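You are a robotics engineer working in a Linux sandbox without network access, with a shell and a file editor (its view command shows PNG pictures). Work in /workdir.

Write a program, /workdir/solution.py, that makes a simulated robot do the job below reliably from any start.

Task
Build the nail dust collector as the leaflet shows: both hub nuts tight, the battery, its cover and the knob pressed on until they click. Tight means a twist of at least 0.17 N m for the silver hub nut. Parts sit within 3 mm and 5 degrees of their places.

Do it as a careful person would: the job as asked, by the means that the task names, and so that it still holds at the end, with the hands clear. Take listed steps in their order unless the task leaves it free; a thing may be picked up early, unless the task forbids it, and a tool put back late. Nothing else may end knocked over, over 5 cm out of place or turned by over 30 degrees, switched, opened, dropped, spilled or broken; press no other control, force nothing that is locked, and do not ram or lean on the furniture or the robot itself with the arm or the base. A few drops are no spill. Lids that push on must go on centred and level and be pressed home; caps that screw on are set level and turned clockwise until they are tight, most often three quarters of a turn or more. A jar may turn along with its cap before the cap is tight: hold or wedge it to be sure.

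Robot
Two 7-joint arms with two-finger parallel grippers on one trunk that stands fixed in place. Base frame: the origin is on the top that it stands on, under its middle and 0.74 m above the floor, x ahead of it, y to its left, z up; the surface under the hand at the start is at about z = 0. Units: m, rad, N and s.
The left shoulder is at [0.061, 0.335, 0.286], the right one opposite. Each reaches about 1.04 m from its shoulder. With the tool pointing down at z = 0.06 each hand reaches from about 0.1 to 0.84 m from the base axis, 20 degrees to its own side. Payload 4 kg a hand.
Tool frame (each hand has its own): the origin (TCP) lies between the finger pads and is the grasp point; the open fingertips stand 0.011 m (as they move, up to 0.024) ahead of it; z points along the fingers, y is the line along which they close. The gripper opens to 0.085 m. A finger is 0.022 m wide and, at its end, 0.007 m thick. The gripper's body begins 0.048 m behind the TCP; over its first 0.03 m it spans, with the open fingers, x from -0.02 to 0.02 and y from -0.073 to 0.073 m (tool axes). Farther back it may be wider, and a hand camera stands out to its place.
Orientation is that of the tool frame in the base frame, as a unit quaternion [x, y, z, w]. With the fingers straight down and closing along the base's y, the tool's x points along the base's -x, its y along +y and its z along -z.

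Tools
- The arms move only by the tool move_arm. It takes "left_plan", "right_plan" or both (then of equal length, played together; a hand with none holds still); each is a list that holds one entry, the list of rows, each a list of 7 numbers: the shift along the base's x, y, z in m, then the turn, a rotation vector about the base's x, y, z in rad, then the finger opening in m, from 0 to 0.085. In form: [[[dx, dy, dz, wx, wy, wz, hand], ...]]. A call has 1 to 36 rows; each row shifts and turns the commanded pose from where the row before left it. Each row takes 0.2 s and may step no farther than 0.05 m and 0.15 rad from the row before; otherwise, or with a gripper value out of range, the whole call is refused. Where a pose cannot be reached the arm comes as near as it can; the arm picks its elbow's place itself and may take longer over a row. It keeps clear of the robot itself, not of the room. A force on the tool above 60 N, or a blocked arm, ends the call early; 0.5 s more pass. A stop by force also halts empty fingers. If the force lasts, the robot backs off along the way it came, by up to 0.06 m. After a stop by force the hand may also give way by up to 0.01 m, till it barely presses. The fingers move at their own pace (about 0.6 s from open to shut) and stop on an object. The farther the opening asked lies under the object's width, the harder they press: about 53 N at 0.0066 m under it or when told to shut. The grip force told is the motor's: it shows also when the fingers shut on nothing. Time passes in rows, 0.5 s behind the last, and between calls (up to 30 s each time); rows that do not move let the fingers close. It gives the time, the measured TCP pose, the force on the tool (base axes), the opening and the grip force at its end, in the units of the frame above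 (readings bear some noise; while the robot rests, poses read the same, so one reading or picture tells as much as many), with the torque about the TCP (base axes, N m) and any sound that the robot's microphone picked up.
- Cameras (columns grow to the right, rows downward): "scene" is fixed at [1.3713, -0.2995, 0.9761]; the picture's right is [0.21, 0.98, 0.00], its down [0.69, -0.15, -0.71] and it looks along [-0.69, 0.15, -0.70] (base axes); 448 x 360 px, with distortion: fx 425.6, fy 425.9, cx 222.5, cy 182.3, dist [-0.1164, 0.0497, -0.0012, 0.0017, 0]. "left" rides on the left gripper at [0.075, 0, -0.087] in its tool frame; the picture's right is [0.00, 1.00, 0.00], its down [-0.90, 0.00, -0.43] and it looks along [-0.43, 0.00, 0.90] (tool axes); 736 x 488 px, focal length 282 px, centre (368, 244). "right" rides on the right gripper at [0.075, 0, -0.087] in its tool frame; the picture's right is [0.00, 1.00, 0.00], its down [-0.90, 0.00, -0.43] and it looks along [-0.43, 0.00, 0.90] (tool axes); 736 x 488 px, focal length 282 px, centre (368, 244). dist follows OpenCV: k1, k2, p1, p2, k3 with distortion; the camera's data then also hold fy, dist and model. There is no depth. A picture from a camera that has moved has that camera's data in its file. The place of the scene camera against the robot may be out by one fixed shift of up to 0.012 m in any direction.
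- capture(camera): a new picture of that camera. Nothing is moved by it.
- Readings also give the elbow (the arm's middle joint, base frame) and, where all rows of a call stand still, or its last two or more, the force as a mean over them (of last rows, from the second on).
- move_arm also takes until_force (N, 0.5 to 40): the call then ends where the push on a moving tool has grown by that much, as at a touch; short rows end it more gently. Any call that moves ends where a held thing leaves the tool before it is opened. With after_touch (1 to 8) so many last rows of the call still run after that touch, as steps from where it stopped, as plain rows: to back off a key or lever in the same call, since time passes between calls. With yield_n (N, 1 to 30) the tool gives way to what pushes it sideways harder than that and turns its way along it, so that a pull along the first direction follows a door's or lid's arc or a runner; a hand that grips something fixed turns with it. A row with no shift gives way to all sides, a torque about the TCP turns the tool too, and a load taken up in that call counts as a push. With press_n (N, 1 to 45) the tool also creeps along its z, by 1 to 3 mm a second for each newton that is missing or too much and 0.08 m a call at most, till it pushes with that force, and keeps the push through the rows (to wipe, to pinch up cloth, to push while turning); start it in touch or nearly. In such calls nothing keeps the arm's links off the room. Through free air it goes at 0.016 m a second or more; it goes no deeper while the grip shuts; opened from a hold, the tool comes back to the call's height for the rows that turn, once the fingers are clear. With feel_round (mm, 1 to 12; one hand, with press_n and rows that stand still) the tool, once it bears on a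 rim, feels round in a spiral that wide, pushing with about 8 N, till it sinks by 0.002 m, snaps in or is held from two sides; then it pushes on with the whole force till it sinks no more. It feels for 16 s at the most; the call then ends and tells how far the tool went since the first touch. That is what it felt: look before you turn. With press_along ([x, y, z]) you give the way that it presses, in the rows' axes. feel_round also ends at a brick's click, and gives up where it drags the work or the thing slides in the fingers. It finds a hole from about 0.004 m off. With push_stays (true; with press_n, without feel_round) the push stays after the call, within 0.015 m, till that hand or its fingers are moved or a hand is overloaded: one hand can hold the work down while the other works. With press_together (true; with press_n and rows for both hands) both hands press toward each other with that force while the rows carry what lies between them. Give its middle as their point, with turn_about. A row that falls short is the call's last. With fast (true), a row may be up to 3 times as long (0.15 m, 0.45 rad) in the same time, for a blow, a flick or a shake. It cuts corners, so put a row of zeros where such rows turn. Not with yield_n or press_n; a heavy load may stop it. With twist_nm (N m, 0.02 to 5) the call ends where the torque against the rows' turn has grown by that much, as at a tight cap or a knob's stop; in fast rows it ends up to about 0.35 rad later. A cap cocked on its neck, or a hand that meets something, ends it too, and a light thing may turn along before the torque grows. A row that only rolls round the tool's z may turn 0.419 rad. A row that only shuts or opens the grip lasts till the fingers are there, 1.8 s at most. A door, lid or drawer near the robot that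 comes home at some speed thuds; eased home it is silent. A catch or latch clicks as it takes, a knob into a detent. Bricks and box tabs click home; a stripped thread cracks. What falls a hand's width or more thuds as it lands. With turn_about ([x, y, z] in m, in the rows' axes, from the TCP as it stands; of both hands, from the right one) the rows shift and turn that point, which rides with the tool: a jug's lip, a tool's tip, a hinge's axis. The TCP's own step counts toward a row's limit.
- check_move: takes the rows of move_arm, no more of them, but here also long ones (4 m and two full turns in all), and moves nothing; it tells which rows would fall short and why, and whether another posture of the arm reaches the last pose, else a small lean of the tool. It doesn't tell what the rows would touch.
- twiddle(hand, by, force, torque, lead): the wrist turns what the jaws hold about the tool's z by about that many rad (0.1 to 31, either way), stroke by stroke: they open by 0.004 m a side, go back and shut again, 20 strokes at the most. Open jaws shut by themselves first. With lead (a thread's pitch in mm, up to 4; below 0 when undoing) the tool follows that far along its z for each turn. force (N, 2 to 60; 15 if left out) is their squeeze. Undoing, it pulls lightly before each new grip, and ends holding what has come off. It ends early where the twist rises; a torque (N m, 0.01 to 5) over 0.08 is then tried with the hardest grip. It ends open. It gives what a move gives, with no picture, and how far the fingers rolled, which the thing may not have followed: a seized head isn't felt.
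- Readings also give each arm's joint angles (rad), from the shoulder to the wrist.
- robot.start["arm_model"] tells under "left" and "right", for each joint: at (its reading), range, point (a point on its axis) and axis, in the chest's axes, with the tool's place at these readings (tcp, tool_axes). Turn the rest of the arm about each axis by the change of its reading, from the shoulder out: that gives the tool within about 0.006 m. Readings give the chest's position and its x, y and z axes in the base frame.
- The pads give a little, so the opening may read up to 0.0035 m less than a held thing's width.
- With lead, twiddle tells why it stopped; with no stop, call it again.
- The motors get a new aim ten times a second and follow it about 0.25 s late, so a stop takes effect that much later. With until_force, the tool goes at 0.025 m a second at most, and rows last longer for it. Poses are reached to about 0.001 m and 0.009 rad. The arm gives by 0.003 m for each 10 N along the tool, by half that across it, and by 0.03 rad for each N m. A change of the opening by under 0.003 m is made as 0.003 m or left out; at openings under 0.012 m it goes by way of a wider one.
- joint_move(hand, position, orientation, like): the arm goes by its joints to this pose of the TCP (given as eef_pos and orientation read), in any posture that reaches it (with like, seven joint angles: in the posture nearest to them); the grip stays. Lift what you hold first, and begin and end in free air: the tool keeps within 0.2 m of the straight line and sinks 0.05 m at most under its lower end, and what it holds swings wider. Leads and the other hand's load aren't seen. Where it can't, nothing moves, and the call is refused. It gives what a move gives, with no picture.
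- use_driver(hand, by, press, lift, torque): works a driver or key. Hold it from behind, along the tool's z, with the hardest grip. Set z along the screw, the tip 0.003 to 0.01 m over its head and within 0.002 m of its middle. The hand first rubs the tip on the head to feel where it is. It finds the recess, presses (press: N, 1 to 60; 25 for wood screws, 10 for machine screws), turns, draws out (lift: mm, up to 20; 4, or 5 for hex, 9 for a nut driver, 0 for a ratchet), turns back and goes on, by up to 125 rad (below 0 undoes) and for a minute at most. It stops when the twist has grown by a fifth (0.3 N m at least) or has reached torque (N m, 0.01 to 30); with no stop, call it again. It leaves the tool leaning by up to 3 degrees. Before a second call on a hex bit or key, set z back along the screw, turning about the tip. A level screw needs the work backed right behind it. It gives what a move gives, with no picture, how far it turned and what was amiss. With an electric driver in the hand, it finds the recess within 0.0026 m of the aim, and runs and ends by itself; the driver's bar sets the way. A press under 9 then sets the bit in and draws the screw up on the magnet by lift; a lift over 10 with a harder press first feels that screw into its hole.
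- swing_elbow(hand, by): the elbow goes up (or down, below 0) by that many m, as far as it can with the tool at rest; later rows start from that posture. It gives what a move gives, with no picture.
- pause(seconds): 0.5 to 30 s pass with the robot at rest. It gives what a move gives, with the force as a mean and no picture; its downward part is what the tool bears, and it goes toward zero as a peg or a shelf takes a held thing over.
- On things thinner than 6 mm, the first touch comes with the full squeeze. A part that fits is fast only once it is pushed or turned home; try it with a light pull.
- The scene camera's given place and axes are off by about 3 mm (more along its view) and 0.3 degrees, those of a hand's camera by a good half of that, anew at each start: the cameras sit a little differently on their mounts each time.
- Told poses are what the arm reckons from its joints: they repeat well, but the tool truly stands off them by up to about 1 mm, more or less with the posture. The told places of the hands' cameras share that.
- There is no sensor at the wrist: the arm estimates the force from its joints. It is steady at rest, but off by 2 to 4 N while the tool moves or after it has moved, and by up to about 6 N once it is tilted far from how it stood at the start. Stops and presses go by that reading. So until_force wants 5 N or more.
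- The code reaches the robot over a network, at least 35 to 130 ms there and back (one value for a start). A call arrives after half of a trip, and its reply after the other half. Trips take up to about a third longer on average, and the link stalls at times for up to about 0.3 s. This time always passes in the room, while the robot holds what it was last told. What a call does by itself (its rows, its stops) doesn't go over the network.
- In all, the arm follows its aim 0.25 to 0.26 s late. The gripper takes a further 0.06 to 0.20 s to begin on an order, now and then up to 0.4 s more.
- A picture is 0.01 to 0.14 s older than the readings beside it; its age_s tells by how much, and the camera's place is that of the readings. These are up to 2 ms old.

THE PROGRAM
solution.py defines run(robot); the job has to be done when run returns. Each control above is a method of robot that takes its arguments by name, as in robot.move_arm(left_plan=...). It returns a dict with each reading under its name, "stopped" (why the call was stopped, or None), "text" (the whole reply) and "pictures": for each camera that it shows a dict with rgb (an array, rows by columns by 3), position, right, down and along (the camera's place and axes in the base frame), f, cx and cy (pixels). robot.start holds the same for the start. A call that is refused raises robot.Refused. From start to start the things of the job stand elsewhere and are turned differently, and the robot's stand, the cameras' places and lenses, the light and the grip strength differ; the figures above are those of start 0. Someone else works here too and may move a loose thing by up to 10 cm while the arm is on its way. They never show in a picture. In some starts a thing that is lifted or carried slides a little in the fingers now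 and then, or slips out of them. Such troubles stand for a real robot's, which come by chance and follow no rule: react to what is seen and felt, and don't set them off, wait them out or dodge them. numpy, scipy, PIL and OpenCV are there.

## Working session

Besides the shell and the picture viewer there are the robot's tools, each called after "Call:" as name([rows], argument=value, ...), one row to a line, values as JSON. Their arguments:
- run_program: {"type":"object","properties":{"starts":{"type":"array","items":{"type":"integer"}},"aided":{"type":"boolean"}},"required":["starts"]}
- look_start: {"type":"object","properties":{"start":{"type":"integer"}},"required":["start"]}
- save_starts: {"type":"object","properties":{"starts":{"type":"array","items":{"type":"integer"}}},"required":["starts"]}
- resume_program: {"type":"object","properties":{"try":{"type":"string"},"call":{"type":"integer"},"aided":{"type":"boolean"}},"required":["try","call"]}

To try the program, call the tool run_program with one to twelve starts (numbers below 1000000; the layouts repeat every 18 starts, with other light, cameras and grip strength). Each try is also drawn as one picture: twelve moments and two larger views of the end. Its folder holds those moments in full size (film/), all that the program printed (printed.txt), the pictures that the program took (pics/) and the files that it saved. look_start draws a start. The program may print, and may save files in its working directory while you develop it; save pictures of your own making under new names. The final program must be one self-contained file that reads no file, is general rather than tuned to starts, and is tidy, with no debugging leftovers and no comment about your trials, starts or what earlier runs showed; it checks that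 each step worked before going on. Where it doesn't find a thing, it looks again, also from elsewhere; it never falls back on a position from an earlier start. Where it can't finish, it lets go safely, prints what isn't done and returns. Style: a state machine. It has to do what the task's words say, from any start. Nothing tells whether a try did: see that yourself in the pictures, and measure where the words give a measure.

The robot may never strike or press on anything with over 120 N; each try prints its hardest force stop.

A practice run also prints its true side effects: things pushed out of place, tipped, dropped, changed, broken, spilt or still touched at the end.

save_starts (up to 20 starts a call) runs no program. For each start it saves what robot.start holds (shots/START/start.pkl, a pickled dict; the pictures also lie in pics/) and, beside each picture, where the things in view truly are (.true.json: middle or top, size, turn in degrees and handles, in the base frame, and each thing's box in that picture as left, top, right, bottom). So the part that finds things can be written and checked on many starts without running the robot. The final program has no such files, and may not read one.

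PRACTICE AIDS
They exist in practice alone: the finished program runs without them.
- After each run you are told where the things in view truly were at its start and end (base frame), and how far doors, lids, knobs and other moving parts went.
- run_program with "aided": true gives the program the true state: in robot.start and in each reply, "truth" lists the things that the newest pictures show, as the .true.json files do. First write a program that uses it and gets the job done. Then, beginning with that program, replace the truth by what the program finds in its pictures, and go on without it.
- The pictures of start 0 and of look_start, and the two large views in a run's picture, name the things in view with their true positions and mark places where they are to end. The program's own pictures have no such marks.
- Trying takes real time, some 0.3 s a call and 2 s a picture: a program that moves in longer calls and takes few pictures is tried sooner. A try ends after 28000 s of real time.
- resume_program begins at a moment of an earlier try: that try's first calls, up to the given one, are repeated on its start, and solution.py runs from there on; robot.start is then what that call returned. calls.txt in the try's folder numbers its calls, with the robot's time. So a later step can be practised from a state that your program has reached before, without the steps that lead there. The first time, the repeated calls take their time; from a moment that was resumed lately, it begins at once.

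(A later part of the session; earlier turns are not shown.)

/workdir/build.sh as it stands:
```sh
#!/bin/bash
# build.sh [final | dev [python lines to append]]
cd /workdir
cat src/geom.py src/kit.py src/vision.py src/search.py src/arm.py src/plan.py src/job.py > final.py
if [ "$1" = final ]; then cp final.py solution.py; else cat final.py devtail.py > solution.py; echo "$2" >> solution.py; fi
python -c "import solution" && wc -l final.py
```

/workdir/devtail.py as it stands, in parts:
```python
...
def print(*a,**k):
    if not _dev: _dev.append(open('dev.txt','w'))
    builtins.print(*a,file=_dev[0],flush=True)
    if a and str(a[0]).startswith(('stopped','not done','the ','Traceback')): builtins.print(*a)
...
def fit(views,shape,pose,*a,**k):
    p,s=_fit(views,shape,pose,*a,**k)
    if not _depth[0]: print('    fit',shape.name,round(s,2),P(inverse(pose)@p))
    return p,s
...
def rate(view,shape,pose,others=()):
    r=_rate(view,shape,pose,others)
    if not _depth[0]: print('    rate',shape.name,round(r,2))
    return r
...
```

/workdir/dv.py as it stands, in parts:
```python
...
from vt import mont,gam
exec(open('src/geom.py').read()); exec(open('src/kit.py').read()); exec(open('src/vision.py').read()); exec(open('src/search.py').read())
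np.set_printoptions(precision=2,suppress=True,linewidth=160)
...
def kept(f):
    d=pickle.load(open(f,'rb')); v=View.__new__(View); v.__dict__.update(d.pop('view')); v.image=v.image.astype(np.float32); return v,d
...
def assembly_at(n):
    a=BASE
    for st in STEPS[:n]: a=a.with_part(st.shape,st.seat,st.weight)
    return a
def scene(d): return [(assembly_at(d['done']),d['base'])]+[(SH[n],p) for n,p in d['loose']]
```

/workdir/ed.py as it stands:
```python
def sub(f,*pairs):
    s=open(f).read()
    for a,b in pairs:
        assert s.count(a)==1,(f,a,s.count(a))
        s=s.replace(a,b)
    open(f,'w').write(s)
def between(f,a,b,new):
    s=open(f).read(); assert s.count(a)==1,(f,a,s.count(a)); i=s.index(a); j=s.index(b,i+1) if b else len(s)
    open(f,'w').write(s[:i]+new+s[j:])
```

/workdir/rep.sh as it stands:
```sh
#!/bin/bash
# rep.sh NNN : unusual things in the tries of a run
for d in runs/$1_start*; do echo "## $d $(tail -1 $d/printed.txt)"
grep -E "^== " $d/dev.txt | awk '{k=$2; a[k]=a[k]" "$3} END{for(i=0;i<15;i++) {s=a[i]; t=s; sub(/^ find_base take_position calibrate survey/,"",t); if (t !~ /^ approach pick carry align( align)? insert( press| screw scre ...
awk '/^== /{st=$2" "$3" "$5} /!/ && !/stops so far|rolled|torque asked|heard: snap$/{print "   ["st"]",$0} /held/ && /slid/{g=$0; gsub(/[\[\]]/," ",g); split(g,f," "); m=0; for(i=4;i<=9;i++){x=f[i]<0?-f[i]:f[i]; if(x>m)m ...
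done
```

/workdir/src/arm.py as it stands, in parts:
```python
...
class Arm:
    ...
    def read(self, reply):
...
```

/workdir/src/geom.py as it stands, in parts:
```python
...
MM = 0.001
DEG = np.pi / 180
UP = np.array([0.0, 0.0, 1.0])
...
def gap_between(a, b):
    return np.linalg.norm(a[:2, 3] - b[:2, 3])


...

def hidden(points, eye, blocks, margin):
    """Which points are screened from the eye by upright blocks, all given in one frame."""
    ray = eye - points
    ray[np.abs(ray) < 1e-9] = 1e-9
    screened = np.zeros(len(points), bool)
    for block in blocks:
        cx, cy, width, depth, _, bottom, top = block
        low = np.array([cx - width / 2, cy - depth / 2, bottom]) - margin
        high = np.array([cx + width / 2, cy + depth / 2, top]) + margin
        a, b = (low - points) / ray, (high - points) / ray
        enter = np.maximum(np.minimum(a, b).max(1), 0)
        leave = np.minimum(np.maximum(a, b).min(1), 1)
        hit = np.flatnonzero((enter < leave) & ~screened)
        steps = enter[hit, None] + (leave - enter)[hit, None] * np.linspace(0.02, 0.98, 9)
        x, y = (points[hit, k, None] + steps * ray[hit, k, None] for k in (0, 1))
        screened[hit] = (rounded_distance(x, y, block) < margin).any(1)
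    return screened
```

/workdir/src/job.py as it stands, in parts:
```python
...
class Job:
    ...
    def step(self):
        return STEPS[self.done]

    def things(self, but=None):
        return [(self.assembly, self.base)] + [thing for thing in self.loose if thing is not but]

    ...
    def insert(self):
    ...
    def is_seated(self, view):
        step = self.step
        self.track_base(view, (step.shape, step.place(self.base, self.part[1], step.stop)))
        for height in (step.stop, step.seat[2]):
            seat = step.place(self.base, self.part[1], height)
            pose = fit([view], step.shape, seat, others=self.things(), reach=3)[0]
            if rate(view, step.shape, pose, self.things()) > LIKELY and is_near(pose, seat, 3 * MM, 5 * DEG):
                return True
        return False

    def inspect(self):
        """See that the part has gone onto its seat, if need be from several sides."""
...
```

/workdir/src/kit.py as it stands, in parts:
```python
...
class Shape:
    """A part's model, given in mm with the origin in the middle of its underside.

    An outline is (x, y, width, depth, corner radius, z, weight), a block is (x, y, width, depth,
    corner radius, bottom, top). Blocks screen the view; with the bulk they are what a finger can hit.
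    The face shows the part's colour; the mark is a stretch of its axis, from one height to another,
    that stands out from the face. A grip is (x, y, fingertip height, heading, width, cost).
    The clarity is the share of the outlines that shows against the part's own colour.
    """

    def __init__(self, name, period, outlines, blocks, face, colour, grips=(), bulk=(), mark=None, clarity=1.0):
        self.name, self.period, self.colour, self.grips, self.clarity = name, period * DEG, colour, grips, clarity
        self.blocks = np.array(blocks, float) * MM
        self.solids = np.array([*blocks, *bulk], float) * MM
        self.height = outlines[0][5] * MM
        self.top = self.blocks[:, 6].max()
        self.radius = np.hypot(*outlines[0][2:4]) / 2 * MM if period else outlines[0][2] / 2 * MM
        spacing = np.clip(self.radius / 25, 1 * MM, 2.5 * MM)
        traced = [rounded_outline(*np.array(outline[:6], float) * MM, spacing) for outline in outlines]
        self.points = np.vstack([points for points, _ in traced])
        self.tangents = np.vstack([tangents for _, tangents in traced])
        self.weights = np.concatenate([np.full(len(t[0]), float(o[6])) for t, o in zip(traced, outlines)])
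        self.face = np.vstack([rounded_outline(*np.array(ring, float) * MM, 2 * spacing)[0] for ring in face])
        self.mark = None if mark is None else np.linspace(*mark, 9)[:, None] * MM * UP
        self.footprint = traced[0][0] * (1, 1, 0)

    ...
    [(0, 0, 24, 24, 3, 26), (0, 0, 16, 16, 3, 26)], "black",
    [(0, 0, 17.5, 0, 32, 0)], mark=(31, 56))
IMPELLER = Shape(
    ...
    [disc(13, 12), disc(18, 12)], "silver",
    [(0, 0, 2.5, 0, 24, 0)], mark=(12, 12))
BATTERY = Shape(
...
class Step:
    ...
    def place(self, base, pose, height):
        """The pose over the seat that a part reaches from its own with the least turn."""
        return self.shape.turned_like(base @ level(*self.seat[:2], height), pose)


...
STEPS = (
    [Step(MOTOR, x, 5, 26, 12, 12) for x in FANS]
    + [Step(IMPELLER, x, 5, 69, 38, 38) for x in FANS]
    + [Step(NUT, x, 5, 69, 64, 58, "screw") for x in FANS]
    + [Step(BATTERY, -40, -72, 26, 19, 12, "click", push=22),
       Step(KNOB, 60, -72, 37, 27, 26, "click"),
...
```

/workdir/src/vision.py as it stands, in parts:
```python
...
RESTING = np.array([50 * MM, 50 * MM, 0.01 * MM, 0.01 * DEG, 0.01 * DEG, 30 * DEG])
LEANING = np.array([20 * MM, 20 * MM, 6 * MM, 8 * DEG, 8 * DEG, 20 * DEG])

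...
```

```bash
cd /workdir && python - <<'EOF'
from ed import *
sub('src/kit.py',
('''    The face shows the part's colour; the mark is a stretch of its axis, from one height to another,
    that stands out from the face. A grip is (x, y, fingertip height, heading, width, cost).
''','''    The face shows the part's colour; the mark is a shaft or bore (diameter, bottom, top) that stands
    out from the face. A grip is (x, y, fingertip height, heading, width, cost).
'''),
('''        self.mark = None if mark is None else np.linspace(*mark, 9)[:, None] * MM * UP
''','''        self.mark = None if mark is None else helix(*np.array(mark, float) * MM)
'''),
('mark=(31, 56))','mark=(0, 31, 56))'),('mark=(12, 12))','mark=(4.8, 12, 12))'))
sub('src/geom.py',('''def hidden(points''','''def helix(diameter, bottom, top):
    angles = np.arange(12) * np.pi / 6
    return np.c_[diameter / 2 * np.cos(angles), diameter / 2 * np.sin(angles), np.linspace(bottom, top, 12)]


def hidden(points'''))
EOF
cat > t7.py <<'EOF'
exec(open('dv.py').read())
import collections,time
SEATED=np.array([0.25*MM,0.25*MM,0.01*MM,0.01*DEG,0.01*DEG,0.5*DEG])
R=collections.defaultdict(list)
for run in sorted(glob.glob('runs/01[34]_start*')):
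    for f in sorted(glob.glob(run+'/v*.pkl')):
        v,d=kept(f)
        if d['state']!='inspect': continue
        for k,dz in ((0,0),(0,-.008),(0,-.014),(1,0)):
            n=d['done']+k
            if n>13: continue
            st=STEPS[n]; T=[(assembly_at(n),d['base'])]+scene(d)[1:]; best=(0,0)
            if dz: T=scene(d)[1:]
            for h in (st.stop,st.seat[2]) if not dz else (st.seat[2],):
                seat=st.place(d['base'],d['base'],h+dz); p=fit([v],st.shape,seat,SEATED,others=T,reach=3)[0]
                best=max(best,(rate(v,st.shape,p,T),gap_between(p,seat)/MM))
            R[st.shape.name,k,dz].append(best)
for (n,k,dz),l in sorted(R.items()):
    A=np.array(l); print(n,'empty' if k else 'seated',dz,len(l),np.percentile(A[:,0],[0,10,50,100]),'' if k else np.percentile(A[:,1],[0,50,90,100]))
EOF
python t7.py; cat t4.py
```

```text
battery seated -0.014 11 [0.36 0.37 0.4  0.47] [0.02 0.14 0.49 0.77]
battery seated -0.008 11 [0.37 0.38 0.47 0.54] [1.26 1.78 1.96 2.01]
battery seated 0 11 [0.78 0.79 0.82 0.87] [0.06 0.26 0.4  0.47]
battery empty 0 11 [0.   0.   0.03 0.06] 
battery cover seated -0.014 11 [0.27 0.28 0.3  0.37] [0.13 0.5  0.82 1.05]
battery cover seated -0.008 11 [0.27 0.31 0.34 0.43] [0.03 0.6  0.89 0.9 ]
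battery cover seated 0 11 [0.72 0.75 0.8  0.83] [0.02 0.27 0.51 0.64]
battery cover empty 0 11 [0.   0.01 0.08 0.19] 
filter seated -0.014 21 [0.12 0.2  0.23 0.27] [0.08 0.5  0.86 1.26]
filter seated -0.008 21 [0.24 0.29 0.32 0.53] [0.28 0.73 1.3  1.6 ]
filter seated 0 21 [0.71 0.82 0.9  0.94] [0.08 0.5  0.87 1.2 ]
filter empty 0 22 [0. 0. 0. 0.] 
grille seated -0.014 10 [0.25 0.27 0.47 0.52] [0.11 1.35 1.78 1.79]
grille seated -0.008 10 [0.27 0.38 0.47 0.58] [0.22 0.56 1.93 1.94]
grille seated 0 10 [0.74 0.78 0.82 0.89] [0.02 0.31 0.76 1.28]
grille empty 0 10 [0.   0.   0.   0.07] 
hub nut seated -0.014 22 [0.08 0.09 0.14 0.2 ] [0.24 0.41 0.53 0.58]
hub nut seated -0.008 22 [0.08 0.11 0.19 0.39] [0.1  0.53 0.75 0.84]
hub nut seated 0 22 [0.89 0.9  0.93 0.96] [0.08 0.24 0.4  0.63]
hub nut empty 0 22 [0.   0.   0.02 0.05] 
impeller seated -0.014 24 [0.28 0.28 0.35 0.43] [0.01 0.23 0.32 0.4 ]
impeller seated -0.008 24 [0.23 0.29 0.33 0.4 ] [0.09 0.32 0.53 0.6 ]
impeller seated 0 24 [0.77 0.81 0.86 0.94] [0.12 0.42 0.72 0.75]
impeller empty 0 26 [0. 0. 0. 0.] 
knob seated -0.014 11 [0.19 0.23 0.27 0.39] [0.29 0.51 0.68 0.87]
knob seated -0.008 11 [0.18 0.19 0.21 0.29] [0.12 0.26 0.31 0.31]
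knob seated 0 11 [0.8  0.85 0.89 0.91] [0.13 0.27 0.41 0.43]
knob empty 0 11 [0.   0.   0.   0.02] 
motor seated -0.014 27 [0.19 0.24 0.29 0.37] [0.08 0.46 0.9  1.12]
motor seated -0.008 27 [0.32 0.35 0.38 0.44] [0.24 0.49 0.7  0.96]
motor seated 0 27 [0.56 0.62 0.66 0.71] [0.04 0.25 0.39 0.45]
motor empty 0 14 [0.04 0.07 0.11 0.55] 
shroud seated -0.014 11 [0.27 0.29 0.4  0.54] [0.45 0.82 1.41 1.61]
shroud seated -0.008 11 [0.6  0.64 0.66 0.71] [0.7  1.06 1.26 1.33]
shroud seated 0 11 [0.74 0.78 0.83 0.89] [0.05 0.43 0.59 0.59]
shroud empty 0 11 [0.03 0.04 0.05 0.14] 
wrist rest seated -0.014 9 [0.41 0.45 0.51 0.61] [0.12 0.52 0.94 1.02]
wrist rest seated -0.008 9 [0.61 0.61 0.64 0.68] [0.25 0.48 0.91 1.22]
wrist rest seated 0 9 [0.79 0.79 0.84 0.91] [0.06 0.78 1.06 1.42]
wrist rest empty 0 10 [0. 0. 0. 0.] 
exec(open('dv.py').read())
import collections,sys
R=collections.defaultdict(list)
for run in sorted(glob.glob('runs/01[34]_start*')):
    files=sorted(glob.glob(run+'/v*.pkl')); first=None
    for f in files:
        v,d=kept(f)
        if d['state']=='approach': first=d; break
    if first is None: continue
    for f in files:
        v,d=kept(f)
        if d['state']=='survey' and d['done']==0 and not d['loose']: d=first; kind='far'
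        elif d['state']=='approach': kind='side'
        else: continue
        T=scene(d)
        for t in T[1:]:
            O=[o for o in T if o is not t]; sh,p=t
            if sight(v,sh,p,O)<=.6: continue
            k='near' if kind=='side' and gap_between(p,v.tool)<.035 and sh is STEPS[d['done']].shape else kind
            p,s=fit([v],sh,p,others=O,reach=3)
            face=apply(p,sh.face); seen=v.sees(face,O); rgb=v.sample(v.project(face[seen])[0][None])[0]; shade=np.median(rgb.mean(1))
            c=has_colour(rgb,sh.colour); u=c&(np.abs(rgb.mean(1)-shade)<15+.2*shade)
            m=99
            if sh.mark is not None and v.sees(apply(p,sh.mark),O).all(): m=np.median(np.abs(v.sample(v.project(apply(p,sh.mark))[0][None])[0].mean(1)-shade))
            R[sh.name,k].append((s,c.mean(),u.mean(),m,rate(v,sh,p,O),f))
for (n,k),l in sorted(R.items()):
    A=np.array([e[:5] for e in l]); q=lambda i:np.percentile(A[:,i],[0,5,50]).round(2)
    print(f'{n[:9]:9s} {k:4s} {len(l):4d} sup',q(0),'col',q(1),'uni',q(2) if SH[n].colour in('black','silver') else '','mark',q(3).round() if SH[n].mark is not None else '','rate',q(4),min(l,key=lambda e:e[4])[5][7:-4])
```

```bash
cd /workdir && python - <<'EOF'
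from ed import *
sub('src/vision.py',('''LEANING = np.array(''','''SEATED = np.array([0.25 * MM, 0.25 * MM, 0.01 * MM, 0.01 * DEG, 0.01 * DEG, 0.5 * DEG])
LEANING = np.array('''))
sub('src/job.py',('''            pose = fit([view], step.shape, seat, others=self.things(), reach=3)[0]
''','''            pose = fit([view], step.shape, seat, SEATED, self.things(), reach=3)[0]
'''))
sub('rep.sh',('insert( press| screw screw screw screw)? inspect$','insert inspect( press| screw screw screw screw)? tick_off$'))
EOF
sed -i 's/for t in T\[1:\]:/for t in [t for t in T[1:] if t[0] in (NUT,MOTOR)]:/' t4.py && python t4.py && ./build.sh dev ""
```

```text
hub nut   far   107 sup [0.72 0.8  0.91] col [1. 1. 1.] uni [1. 1. 1.] mark [ 53.  73. 124.] rate [0.73 0.8  0.91] 4_start13/v0026
hub nut   near   24 sup [0.82 0.83 0.91] col [1. 1. 1.] uni [0.75 0.95 1.  ] mark [111. 117. 152.] rate [0.82 0.83 0.91] 4_start13/v0172
hub nut   side   38 sup [0.83 0.87 0.92] col [1. 1. 1.] uni [1. 1. 1.] mark [100. 118. 146.] rate [0.83 0.87 0.92] 4_start8/v0135
motor     far    58 sup [0.51 0.62 0.75] col [0.89 0.9  0.94] uni [0.85 0.86 0.9 ] mark [26. 30. 77.] rate [0.51 0.62 0.75] 4_start13/v0038
motor     near   30 sup [0.61 0.66 0.73] col [0.92 0.92 0.94] uni [0.86 0.86 0.89] mark [11. 38. 70.] rate [0.61 0.65 0.74] 4_start13/v0103
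motor     side   13 sup [0.7  0.7  0.75] col [0.89 0.89 0.92] uni [0.86 0.87 0.89] mark [ 55.  56. 138.] rate [0.7  0.7  0.75] 4_start11/v0042
1280 final.py
```

Call:
run_program(starts=[6,7,9,10,13,16,17,18,19,20,21,24])

```text
start 6: the program ran to its end; ended at 1164 s after 526 calls; force stops 0; side effects: none; picture: runs/015_start6/film.png
truly, at the start (base frame, m): dust collector base middle [0.567, 0.112, 0.029], turned -180.0 degrees; fan motor middle [0.381, 0.289, 0.037], turned -174.0 degrees; fan impeller middle [0.397, 0.189, 0.018], turned -180.0 degrees; pleated dust filter middle [0.397, 0.069, 0.021], turned -180.0 degrees; fan motor middle [0.228, 0.291, 0.033], turned -63.0 degrees; fan impeller middle [0.263, 0.171, 0.018], turned 106.0 degrees; pleated dust filter middle [0.289, 0.069, 0.021], turned -180.0 degrees; fan shroud middle [0.791, 0.063, 0.046], turned -180.0 degrees; steel grille middle [0.788, 0.279, 0.018], turned -180.0 degrees; wrist rest middle [0.789, 0.174, 0.048], turned -180.0 degrees; silver hub nut middle [0.637, 0.25, 0.014], turned -180.0 degrees; silver hub nut middle [0.593, 0.255, 0.014], turned -15.0 degrees; orange battery pack middle [0.621, 0.305, 0.02], turned -180.0 degrees; battery cover middle [0.506, 0.304, 0.015], turned -180.0 degrees; speed knob middle [0.483, 0.241, 0.016], turned 134.0 degrees; dust collector board middle [0.567, 0.174, 0.004], turned -180.0 degrees
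truly, at the end (base frame, m): dust collector base middle [0.567, 0.113, 0.029], turned -180.0 degrees; pleated dust filter middle [0.612, 0.108, 0.095], turned 180.0 degrees; pleated dust filter middle [0.523, 0.107, 0.095], turned 180.0 degrees; fan shroud middle [0.567, 0.107, 0.072], turned -180.0 degrees; steel grille middle [0.568, 0.108, 0.113], turned -180.0 degrees; wrist rest middle [0.567, 0.036, 0.074], turned -180.0 degrees; battery cover middle [0.607, 0.185, 0.041], turned -180.0 degrees; speed knob middle [0.507, 0.184, 0.042], turned 134.0 degrees; dust collector board middle [0.567, 0.175, 0.004], turned -180.0 degrees; dust collector leaflet middle [0.629, -0.156, 0.133], turned -169.0 degrees
the dust collector is built
done 14 real 1778

start 7: the program ran to its end; ended at 1112 s after 531 calls; force stops 0; side effects: none; picture: runs/015_start7/film.png
truly, at the start (base frame, m): dust collector base middle [0.487, -0.115, 0.029], turned 136.0 degrees; fan motor middle [0.477, 0.141, 0.037], turned 142.0 degrees; fan impeller middle [0.418, 0.059, 0.018], turned 136.0 degrees; pleated dust filter middle [0.335, -0.028, 0.021], turned 136.0 degrees; fan motor middle [0.421, 0.178, 0.037], turned 39.0 degrees; fan impeller middle [0.288, 0.163, 0.016], turned -42.0 degrees; pleated dust filter middle [0.257, 0.047, 0.021], turned 136.0 degrees; fan shroud middle [0.614, -0.306, 0.046], turned 136.0 degrees; steel grille middle [0.762, -0.149, 0.018], turned 136.0 degrees; wrist rest middle [0.689, -0.225, 0.048], turned 136.0 degrees; silver hub nut middle [0.632, -0.065, 0.014], turned 136.0 degrees; silver hub nut middle [0.589, -0.023, 0.014], turned 136.0 degrees; orange battery pack middle [0.66, -0.015, 0.02], turned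 136.0 degrees; battery cover middle [0.577, 0.065, 0.015], turned 136.0 degrees; speed knob middle [0.552, 0.01, 0.016], turned -18.0 degrees; dust collector leaflet middle [0.276, -0.29, 0.133], turned 137.0 degrees
truly, at the end (base frame, m): dust collector base middle [0.487, -0.114, 0.029], turned 136.0 degrees; fan motor middle [0.516, -0.149, 0.049], turned 137.0 degrees; fan impeller middle [0.515, -0.149, 0.056], turned 136.0 degrees; pleated dust filter middle [0.517, -0.148, 0.095], turned 136.0 degrees; fan motor middle [0.452, -0.087, 0.049], turned 48.0 degrees; fan impeller middle [0.452, -0.088, 0.056], turned -40.0 degrees; pleated dust filter middle [0.452, -0.087, 0.095], turned 136.0 degrees; fan shroud middle [0.484, -0.118, 0.072], turned 136.0 degrees; steel grille middle [0.484, -0.117, 0.113], turned 136.0 degrees; wrist rest middle [0.434, -0.169, 0.074], turned 136.0 degrees; silver hub nut middle [0.516, -0.149, 0.072], turned 121.0 degrees; orange battery pack middle [0.566, -0.09, 0.032], turned 136.0 degrees; battery cover middle [0.566, -0.09, 0.041], turned 136.0 degrees; speed knob middle [0.494, -0.021, 0.042], turned -17.0 degrees; dust collector leaflet middle [0.276, -0.29, 0.133], turned 137.0 degrees; dust collector board middle [0.53, -0.07, 0.004], turned 136.0 degrees
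the dust collector is built
done 14 real 1721

start 9: the program ran to its end; ended at 1434 s after 736 calls; force stops 0; side effects: none; picture: runs/015_start9/film.png
truly, at the start (base frame, m): dust collector base middle [0.383, -0.075, 0.029], turned 136.0 degrees; fan motor middle [0.373, 0.181, 0.037], turned 142.0 degrees; fan impeller middle [0.315, 0.098, 0.018], turned 136.0 degrees; pleated dust filter middle [0.231, 0.012, 0.021], turned 136.0 degrees; fan motor middle [0.316, 0.236, 0.037], turned 127.0 degrees; fan impeller middle [0.193, 0.199, 0.018], turned -77.0 degrees; pleated dust filter middle [0.153, 0.087, 0.021], turned 136.0 degrees; fan shroud middle [0.51, -0.267, 0.046], turned 136.0 degrees; steel grille middle [0.658, -0.11, 0.018], turned 136.0 degrees; wrist rest middle [0.586, -0.185, 0.048], turned 136.0 degrees; silver hub nut middle [0.529, -0.025, 0.014], turned 136.0 degrees; silver hub nut middle [0.486, 0.017, 0.014], turned 136.0 degrees; orange battery pack middle [0.556, 0.025, 0.02], turned 136.0 degrees; battery cover middle [0.474, 0.105, 0.015], turned 136.0 degrees; speed knob middle [0.43, 0.067, 0.016], turned 136.0 degrees; dust collector leaflet middle [0.3, -0.324, 0.133], turned 136.0 degrees
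truly, at the end (base frame, m): dust collector base middle [0.384, -0.075, 0.029], turned 136.0 degrees; fan motor middle [0.412, -0.109, 0.049], turned 138.0 degrees; fan impeller middle [0.412, -0.109, 0.056], turned 135.0 degrees; pleated dust filter middle [0.413, -0.108, 0.095], turned 136.0 degrees; fan motor middle [0.348, -0.047, 0.049], turned 135.0 degrees; pleated dust filter middle [0.349, -0.047, 0.095], turned 136.0 degrees; fan shroud middle [0.38, -0.078, 0.072], turned 136.0 degrees; steel grille middle [0.38, -0.078, 0.113], turned 136.0 degrees; wrist rest middle [0.573, -0.09, 0.037], turned 111.0 degrees; silver hub nut middle [0.348, -0.047, 0.072], turned 164.0 degrees; silver hub nut middle [0.412, -0.109, 0.072], turned 122.0 degrees; orange battery pack middle [0.462, -0.051, 0.032], turned 136.0 degrees; battery cover middle [0.462, -0.051, 0.041], turned 136.0 degrees; speed knob middle [0.391, 0.019, 0.042], turned 137.0 degrees; dust collector board middle [0.427, -0.03, 0.004], turned 136.0 degrees; dust collector leaflet middle [0.3, -0.324, 0.133], turned 136.0 degrees
the hub nut slipped out
the battery cover slipped out
the wrist rest slipped out
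stopped: the wrist rest is nowhere to be seen
not done: wrist rest
done 13 real 1949

start 10: the program ran to its end; ended at 1061 s after 506 calls; force stops 0; side effects: none; picture: runs/015_start10/film.png
truly, at the start (base frame, m): dust collector base middle [0.485, -0.121, 0.029], turned 136.0 degrees; fan motor middle [0.477, 0.135, 0.037], turned 142.0 degrees; fan impeller middle [0.418, 0.053, 0.018], turned 136.0 degrees; pleated dust filter middle [0.334, -0.033, 0.021], turned 136.0 degrees; fan motor middle [0.42, 0.191, 0.037], turned 127.0 degrees; fan impeller middle [0.339, 0.168, 0.018], turned -44.0 degrees; pleated dust filter middle [0.257, 0.043, 0.021], turned 136.0 degrees; fan shroud middle [0.61, -0.314, 0.046], turned 136.0 degrees; steel grille middle [0.76, -0.158, 0.018], turned 136.0 degrees; wrist rest middle [0.687, -0.233, 0.048], turned 136.0 degrees; silver hub nut middle [0.651, -0.098, 0.014], turned 15.0 degrees; silver hub nut middle [0.566, -0.009, 0.014], turned -5.0 degrees; orange battery pack middle [0.659, -0.023, 0.02], turned 136.0 degrees; battery cover middle [0.577, 0.058, 0.015], turned 136.0 degrees; speed knob middle [0.502, 0.04, 0.016], turned 105.0 degrees; dust collector leaflet middle [0.293, -0.303, 0.133], turned 127.0 degrees
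truly, at the end (base frame, m): dust collector base middle [0.486, -0.121, 0.029], turned 136.0 degrees; fan motor middle [0.514, -0.156, 0.049], turned 136.0 degrees; fan impeller middle [0.514, -0.156, 0.056], turned 135.0 degrees; pleated dust filter middle [0.514, -0.155, 0.095], turned 136.0 degrees; fan motor middle [0.45, -0.094, 0.049], turned 137.0 degrees; fan impeller middle [0.45, -0.093, 0.056], turned -44.0 degrees; pleated dust filter middle [0.451, -0.094, 0.095], turned 136.0 degrees; fan shroud middle [0.482, -0.124, 0.072], turned 136.0 degrees; steel grille middle [0.482, -0.124, 0.113], turned 135.0 degrees; wrist rest middle [0.432, -0.176, 0.074], turned 136.0 degrees; silver hub nut middle [0.514, -0.156, 0.072], turned -22.0 degrees; orange battery pack middle [0.565, -0.098, 0.032], turned 136.0 degrees; battery cover middle [0.565, -0.098, 0.041], turned 135.0 degrees; speed knob middle [0.493, -0.028, 0.042], turned 105.0 degrees; dust collector leaflet middle [0.293, -0.303, 0.133], turned 127.0 degrees; dust collector board middle [0.529, -0.077, 0.004], turned 136.0 degrees
the dust collector is built
done 14 real 1683

start 13: the program ran to its end; ended at 1112 s after 504 calls; force stops 0; side effects: none; picture: runs/015_start13/film.png
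truly, at the start (base frame, m): dust collector base middle [0.575, 0.118, 0.029], turned -178.0 degrees; fan motor middle [0.383, 0.287, 0.037], turned -172.0 degrees; fan impeller middle [0.402, 0.188, 0.018], turned -178.0 degrees; pleated dust filter middle [0.407, 0.068, 0.021], turned -178.0 degrees; fan motor middle [0.278, 0.274, 0.037], turned -46.0 degrees; fan impeller middle [0.25, 0.195, 0.018], turned 178.0 degrees; pleated dust filter middle [0.299, 0.064, 0.021], turned -178.0 degrees; fan shroud middle [0.801, 0.076, 0.046], turned -178.0 degrees; steel grille middle [0.791, 0.292, 0.018], turned -178.0 degrees; wrist rest middle [0.795, 0.187, 0.048], turned -178.0 degrees; silver hub nut middle [0.64, 0.257, 0.014], turned -178.0 degrees; silver hub nut middle [0.58, 0.255, 0.014], turned -178.0 degrees; orange battery pack middle [0.623, 0.312, 0.02], turned -178.0 degrees; battery cover middle [0.508, 0.307, 0.015], turned -178.0 degrees; speed knob middle [0.505, 0.25, 0.016], turned -178.0 degrees; dust collector leaflet middle [0.555, -0.168, 0.133], turned -171.0 degrees
truly, at the end (base frame, m): dust collector base middle [0.576, 0.117, 0.029], turned -178.0 degrees; pleated dust filter middle [0.621, 0.114, 0.095], turned -178.0 degrees; pleated dust filter middle [0.532, 0.11, 0.095], turned -178.0 degrees; fan shroud middle [0.576, 0.112, 0.072], turned -178.0 degrees; steel grille middle [0.577, 0.112, 0.113], turned -178.0 degrees; wrist rest middle [0.578, 0.041, 0.074], turned -178.0 degrees; battery cover middle [0.613, 0.191, 0.041], turned -178.0 degrees; speed knob middle [0.513, 0.187, 0.042], turned -177.0 degrees; dust collector leaflet middle [0.555, -0.168, 0.133], turned -171.0 degrees; dust collector board middle [0.573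, 0.179, 0.004], turned -178.0 degrees
the dust collector is built
done 14 real 1731

start 16: the program ran to its end; ended at 1107 s after 505 calls; force stops 0; side effects: none; picture: runs/015_start16/film.png
truly, at the start (base frame, m): dust collector base middle [0.497, -0.115, 0.029], turned 136.0 degrees; fan motor middle [0.485, 0.141, 0.037], turned 142.0 degrees; fan impeller middle [0.427, 0.058, 0.018], turned 136.0 degrees; pleated dust filter middle [0.344, -0.029, 0.021], turned 136.0 degrees; fan motor middle [0.427, 0.196, 0.037], turned 127.0 degrees; fan impeller middle [0.33, 0.171, 0.018], turned -52.0 degrees; pleated dust filter middle [0.266, 0.045, 0.021], turned 136.0 degrees; fan shroud middle [0.625, -0.306, 0.046], turned 136.0 degrees; steel grille middle [0.772, -0.148, 0.018], turned 136.0 degrees; wrist rest middle [0.7, -0.224, 0.048], turned 136.0 degrees; silver hub nut middle [0.642, -0.064, 0.014], turned 136.0 degrees; silver hub nut middle [0.598, -0.023, 0.014], turned 136.0 degrees; orange battery pack middle [0.669, -0.014, 0.02], turned 136.0 degrees; battery cover middle [0.586, 0.065, 0.015], turned 136.0 degrees; speed knob middle [0.517, 0.05, 0.016], turned 65.0 degrees; dust collector leaflet middle [0.34, -0.328, 0.133], turned 136.0 degrees
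truly, at the end (base frame, m): dust collector base middle [0.497, -0.115, 0.029], turned 136.0 degrees; fan motor middle [0.526, -0.149, 0.049], turned 138.0 degrees; fan impeller middle [0.526, -0.149, 0.056], turned 136.0 degrees; pleated dust filter middle [0.527, -0.148, 0.095], turned 137.0 degrees; fan motor middle [0.462, -0.088, 0.049], turned 137.0 degrees; fan impeller middle [0.461, -0.088, 0.056], turned -53.0 degrees; pleated dust filter middle [0.462, -0.087, 0.095], turned 137.0 degrees; fan shroud middle [0.494, -0.118, 0.072], turned 137.0 degrees; steel grille middle [0.495, -0.119, 0.113], turned 137.0 degrees; wrist rest middle [0.445, -0.17, 0.074], turned 137.0 degrees; silver hub nut middle [0.526, -0.149, 0.072], turned 121.0 degrees; orange battery pack middle [0.576, -0.09, 0.032], turned 137.0 degrees; battery cover middle [0.576, -0.09, 0.041], turned 137.0 degrees; speed knob middle [0.503, -0.021, 0.042], turned 66.0 degrees; dust collector leaflet middle [0.34, -0.328, 0.133], turned 136.0 degrees; dust collector board middle [0.54, -0.07, 0.004], turned 136.0 degrees
the dust collector is built
done 14 real 1721

start 17: the program ran to its end; ended at 1104 s after 516 calls; force stops 0; side effects: none; picture: runs/015_start17/film.png
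truly, at the start (base frame, m): dust collector base middle [0.57, 0.118, 0.029], turned 180.0 degrees; fan motor middle [0.385, 0.295, 0.037], turned -174.0 degrees; fan impeller middle [0.4, 0.195, 0.018], turned 180.0 degrees; pleated dust filter middle [0.4, 0.075, 0.021], turned 180.0 degrees; fan motor middle [0.305, 0.295, 0.037], turned 171.0 degrees; fan impeller middle [0.242, 0.176, 0.018], turned -84.0 degrees; pleated dust filter middle [0.292, 0.075, 0.021], turned 180.0 degrees; fan shroud middle [0.794, 0.068, 0.046], turned 180.0 degrees; steel grille middle [0.792, 0.284, 0.018], turned 180.0 degrees; wrist rest middle [0.792, 0.179, 0.048], turned 180.0 degrees; silver hub nut middle [0.64, 0.255, 0.014], turned 180.0 degrees; silver hub nut middle [0.58, 0.255, 0.014], turned 180.0 degrees; orange battery pack middle [0.625, 0.31, 0.02], turned 180.0 degrees; battery cover middle [0.51, 0.31, 0.015], turned 180.0 degrees; speed knob middle [0.505, 0.253, 0.016], turned 180.0 degrees; dust collector leaflet middle [0.525, -0.155, 0.133], turned 171.0 degrees
truly, at the end (base frame, m): dust collector base middle [0.57, 0.118, 0.029], turned 180.0 degrees; pleated dust filter middle [0.616, 0.112, 0.095], turned -180.0 degrees; pleated dust filter middle [0.526, 0.113, 0.095], turned 180.0 degrees; fan shroud middle [0.571, 0.113, 0.072], turned 180.0 degrees; steel grille middle [0.571, 0.112, 0.113], turned 180.0 degrees; wrist rest middle [0.57, 0.042, 0.074], turned 180.0 degrees; battery cover middle [0.611, 0.19, 0.041], turned -180.0 degrees; speed knob middle [0.511, 0.19, 0.042], turned 180.0 degrees; dust collector leaflet middle [0.525, -0.155, 0.133], turned 171.0 degrees; dust collector board middle [0.57, 0.18, 0.004], turned 180.0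 degrees
the dust collector is built
done 14 real 1689

start 18: the program ran to its end; ended at 1244 s after 593 calls; force stops 0; side effects: none; picture: runs/015_start18/film.png
truly, at the start (base frame, m): dust collector base middle [0.495, -0.11, 0.029], turned 137.0 degrees; fan motor middle [0.483, 0.145, 0.037], turned 143.0 degrees; fan impeller middle [0.425, 0.062, 0.018], turned 137.0 degrees; pleated dust filter middle [0.342, -0.025, 0.021], turned 137.0 degrees; fan motor middle [0.424, 0.2, 0.037], turned 128.0 degrees; fan impeller middle [0.348, 0.134, 0.018], turned 157.0 degrees; pleated dust filter middle [0.264, 0.049, 0.021], turned 137.0 degrees; fan shroud middle [0.624, -0.301, 0.046], turned 137.0 degrees; steel grille middle [0.771, -0.142, 0.018], turned 137.0 degrees; wrist rest middle [0.699, -0.218, 0.048], turned 137.0 degrees; silver hub nut middle [0.64, -0.059, 0.014], turned 137.0 degrees; silver hub nut middle [0.57, -0.002, 0.014], turned 119.0 degrees; orange battery pack middle [0.667, -0.009, 0.02], turned 137.0 degrees; battery cover middle [0.584, 0.07, 0.015], turned 137.0 degrees; speed knob middle [0.52, 0.06, 0.016], turned -57.0 degrees; dust collector leaflet middle [0.226, -0.218, 0.133], turned 132.0 degrees
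truly, at the end (base frame, m): dust collector base middle [0.496, -0.11, 0.029], turned 137.0 degrees; fan motor middle [0.525, -0.144, 0.049], turned 136.0 degrees; fan impeller middle [0.524, -0.144, 0.056], turned 133.0 degrees; pleated dust filter middle [0.524, -0.144, 0.095], turned 136.0 degrees; fan motor middle [0.46, -0.083, 0.049], turned 138.0 degrees; fan impeller middle [0.46, -0.083, 0.056], turned 156.0 degrees; pleated dust filter middle [0.461, -0.083, 0.095], turned 137.0 degrees; fan shroud middle [0.493, -0.114, 0.072], turned 136.0 degrees; steel grille middle [0.493, -0.113, 0.113], turned 136.0 degrees; wrist rest middle [0.443, -0.165, 0.074], turned 137.0 degrees; silver hub nut middle [0.46, -0.083, 0.072], turned 122.0 degrees; silver hub nut middle [0.525, -0.144, 0.072], turned 108.0 degrees; orange battery pack middle [0.574, -0.085, 0.032], turned 137.0 degrees; battery cover middle [0.574, -0.085, 0.041], turned 137.0 degrees; speed knob middle [0.502, -0.017, 0.042], turned -57.0 degrees; dust collector leaflet middle [0.226, -0.218, 0.133], turned 132.0 degrees
the battery slipped out
the dust collector is built
done 14 real 1852

start 19: the program ran to its end; ended at 1891 s after 998 calls; force stops 0; side effects: none; picture: runs/015_start19/film.png
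truly, at the start (base frame, m): dust collector base middle [0.512, -0.12, 0.029], turned 2.0 degrees; fan motor middle [0.703, -0.291, 0.037], turned 8.0 degrees; fan impeller middle [0.684, -0.192, 0.018], turned 2.0 degrees; pleated dust filter middle [0.68, -0.072, 0.021], turned 2.0 degrees; fan motor middle [0.82, -0.272, 0.037], turned 62.0 degrees; fan impeller middle [0.808, -0.191, 0.018], turned 152.0 degrees; pleated dust filter middle [0.788, -0.068, 0.021], turned 2.0 degrees; fan shroud middle [0.286, -0.078, 0.046], turned 2.0 degrees; steel grille middle [0.295, -0.293, 0.018], turned 2.0 degrees; wrist rest middle [0.292, -0.188, 0.048], turned 2.0 degrees; silver hub nut middle [0.446, -0.259, 0.014], turned 2.0 degrees; silver hub nut middle [0.506, -0.258, 0.014], turned 2.0 degrees; orange battery pack middle [0.463, -0.314, 0.02], turned 2.0 degrees; battery cover middle [0.578, -0.31, 0.015], turned 2.0 degrees; speed knob middle [0.581, -0.253, 0.016], turned 2.0 degrees; dust collector leaflet middle [0.552, 0.155, 0.133], turned 2.0 degrees
truly, at the end (base frame, m): dust collector base middle [0.512, -0.121, 0.029], turned 2.0 degrees; fan motor middle [0.434, -0.129, 0.048], turned -98.0 degrees; fan impeller middle [0.684, -0.192, 0.018], turned 2.0 degrees; pleated dust filter middle [0.68, -0.072, 0.021], turned 2.0 degrees; fan motor middle [0.468, -0.117, 0.049], turned 92.0 degrees; fan impeller middle [0.808, -0.191, 0.018], turned 152.0 degrees; pleated dust filter middle [0.788, -0.068, 0.021], turned 2.0 degrees; fan shroud middle [0.286, -0.078, 0.046], turned 2.0 degrees; steel grille middle [0.295, -0.294, 0.018], turned 2.0 degrees; wrist rest middle [0.292, -0.189, 0.048], turned 2.0 degrees; silver hub nut middle [0.446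, -0.26, 0.014], turned 2.0 degrees; silver hub nut middle [0.506, -0.258, 0.014], turned 2.0 degrees; orange battery pack middle [0.463, -0.314, 0.02], turned 2.0 degrees; battery cover middle [0.578, -0.31, 0.015], turned 2.0 degrees; speed knob middle [0.581, -0.253, 0.016], turned 2.0 degrees; dust collector board middle [0.514, -0.183, 0.004], turned 2.0 degrees
the motor slipped out
stopped: the motor is nowhere to be seen
not done: motor, impeller, impeller, hub nut, hub nut, battery, knob, battery cover, shroud, filter, filter, grille, wrist rest
done 1 real 2020

start 20: the program ran to its end; ended at 1144 s after 541 calls; force stops 0; side effects: none; picture: runs/015_start20/film.png
truly, at the start (base frame, m): dust collector base middle [0.57, 0.118, 0.029], turned 180.0 degrees; fan motor middle [0.385, 0.295, 0.037], turned -174.0 degrees; fan impeller middle [0.4, 0.195, 0.018], turned 180.0 degrees; pleated dust filter middle [0.4, 0.075, 0.021], turned 180.0 degrees; fan motor middle [0.323, 0.29, 0.037], turned -134.0 degrees; fan impeller middle [0.295, 0.195, 0.018], turned -160.0 degrees; pleated dust filter middle [0.292, 0.075, 0.021], turned 180.0 degrees; fan shroud middle [0.794, 0.068, 0.046], turned 180.0 degrees; steel grille middle [0.792, 0.284, 0.018], turned 180.0 degrees; wrist rest middle [0.792, 0.179, 0.048], turned 180.0 degrees; silver hub nut middle [0.656, 0.244, 0.014], turned 161.0 degrees; silver hub nut middle [0.58, 0.255, 0.014], turned 180.0 degrees; orange battery pack middle [0.625, 0.31, 0.02], turned 180.0 degrees; battery cover middle [0.51, 0.31, 0.015], turned 180.0 degrees; speed knob middle [0.505, 0.253, 0.016], turned 180.0 degrees; dust collector leaflet middle [0.603, -0.165, 0.133], turned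 177.0 degrees
truly, at the end (base frame, m): dust collector base middle [0.57, 0.118, 0.029], turned 180.0 degrees; pleated dust filter middle [0.615, 0.112, 0.095], turned 180.0 degrees; pleated dust filter middle [0.527, 0.113, 0.095], turned 180.0 degrees; fan shroud middle [0.571, 0.112, 0.072], turned 180.0 degrees; steel grille middle [0.571, 0.112, 0.113], turned 180.0 degrees; wrist rest middle [0.57, 0.041, 0.074], turned 180.0 degrees; battery cover middle [0.611, 0.19, 0.041], turned 180.0 degrees; speed knob middle [0.511, 0.19, 0.042], turned -180.0 degrees; dust collector leaflet middle [0.603, -0.165, 0.133], turned 177.0 degrees; dust collector board middle [0.57, 0.18, 0.004], turned 180.0 degrees
the filter slipped out
the dust collector is built
done 14 real 1747

start 21: the program ran to its end; ended at 1154 s after 523 calls; force stops 0; side effects: none; picture: runs/015_start21/film.png
truly, at the start (base frame, m): dust collector base middle [0.57, 0.118, 0.029], turned 180.0 degrees; fan motor middle [0.385, 0.295, 0.037], turned -174.0 degrees; fan impeller middle [0.4, 0.195, 0.018], turned 180.0 degrees; pleated dust filter middle [0.4, 0.075, 0.021], turned 180.0 degrees; fan motor middle [0.319, 0.28, 0.037], turned 154.0 degrees; fan impeller middle [0.295, 0.195, 0.018], turned -160.0 degrees; pleated dust filter middle [0.292, 0.075, 0.021], turned 180.0 degrees; fan shroud middle [0.794, 0.068, 0.046], turned 180.0 degrees; steel grille middle [0.792, 0.284, 0.018], turned 180.0 degrees; wrist rest middle [0.792, 0.179, 0.048], turned 180.0 degrees; silver hub nut middle [0.669, 0.251, 0.014], turned 75.0 degrees; silver hub nut middle [0.58, 0.255, 0.014], turned 180.0 degrees; orange battery pack middle [0.625,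 0.31, 0.02], turned 180.0 degrees; battery cover middle [0.51, 0.31, 0.015], turned 180.0 degrees; speed knob middle [0.472, 0.257, 0.016], turned -174.0 degrees; dust collector leaflet middle [0.501, -0.146, 0.133], turned -175.0 degrees
truly, at the end (base frame, m): dust collector base middle [0.57, 0.118, 0.029], turned 180.0 degrees; pleated dust filter middle [0.616, 0.112, 0.095], turned -180.0 degrees; pleated dust filter middle [0.527, 0.113, 0.095], turned 180.0 degrees; fan shroud middle [0.571, 0.112, 0.072], turned 180.0 degrees; steel grille middle [0.571, 0.112, 0.113], turned -180.0 degrees; wrist rest middle [0.57, 0.042, 0.074], turned 180.0 degrees; battery cover middle [0.61, 0.19, 0.041], turned -180.0 degrees; speed knob middle [0.51, 0.19, 0.042], turned -175.0 degrees; dust collector leaflet middle [0.501, -0.146, 0.133], turned -175.0 degrees; dust collector board middle [0.57, 0.18, 0.004], turned 180.0 degrees
the dust collector is built
done 14 real 1767

start 24: the program ran to its end; ended at 1178 s after 562 calls; force stops 0; side effects: none; picture: runs/015_start24/film.png
truly, at the start (base frame, m): dust collector base middle [0.567, 0.112, 0.029], turned -180.0 degrees; fan motor middle [0.381, 0.289, 0.037], turned -174.0 degrees; fan impeller middle [0.397, 0.189, 0.018], turned -180.0 degrees; pleated dust filter middle [0.397, 0.069, 0.021], turned -180.0 degrees; fan motor middle [0.228, 0.291, 0.033], turned -63.0 degrees; fan impeller middle [0.263, 0.171, 0.018], turned 106.0 degrees; pleated dust filter middle [0.289, 0.069, 0.021], turned -180.0 degrees; fan shroud middle [0.791, 0.063, 0.046], turned -180.0 degrees; steel grille middle [0.788, 0.279, 0.018], turned -180.0 degrees; wrist rest middle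 [0.789, 0.174, 0.048], turned -180.0 degrees; silver hub nut middle [0.637, 0.25, 0.014], turned -180.0 degrees; silver hub nut middle [0.593, 0.255, 0.014], turned -15.0 degrees; orange battery pack middle [0.621, 0.305, 0.02], turned -180.0 degrees; battery cover middle [0.506, 0.304, 0.015], turned -180.0 degrees; speed knob middle [0.483, 0.241, 0.016], turned 134.0 degrees; dust collector leaflet middle [0.629, -0.156, 0.133], turned -169.0 degrees
truly, at the end (base frame, m): dust collector base middle [0.567, 0.112, 0.029], turned -180.0 degrees; pleated dust filter middle [0.612, 0.107, 0.095], turned 180.0 degrees; pleated dust filter middle [0.524, 0.106, 0.095], turned -180.0 degrees; fan shroud middle [0.567, 0.107, 0.072], turned -180.0 degrees; steel grille middle [0.567, 0.107, 0.113], turned -180.0 degrees; wrist rest middle [0.568, 0.036, 0.074], turned -180.0 degrees; battery cover middle [0.607, 0.184, 0.041], turned -180.0 degrees; speed knob middle [0.507, 0.184, 0.042], turned 134.0 degrees; dust collector leaflet middle [0.629, -0.156, 0.133], turned -169.0 degrees; dust collector board middle [0.567, 0.174, 0.004], turned -180.0 degrees
the dust collector is built
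done 14 real 1791
```

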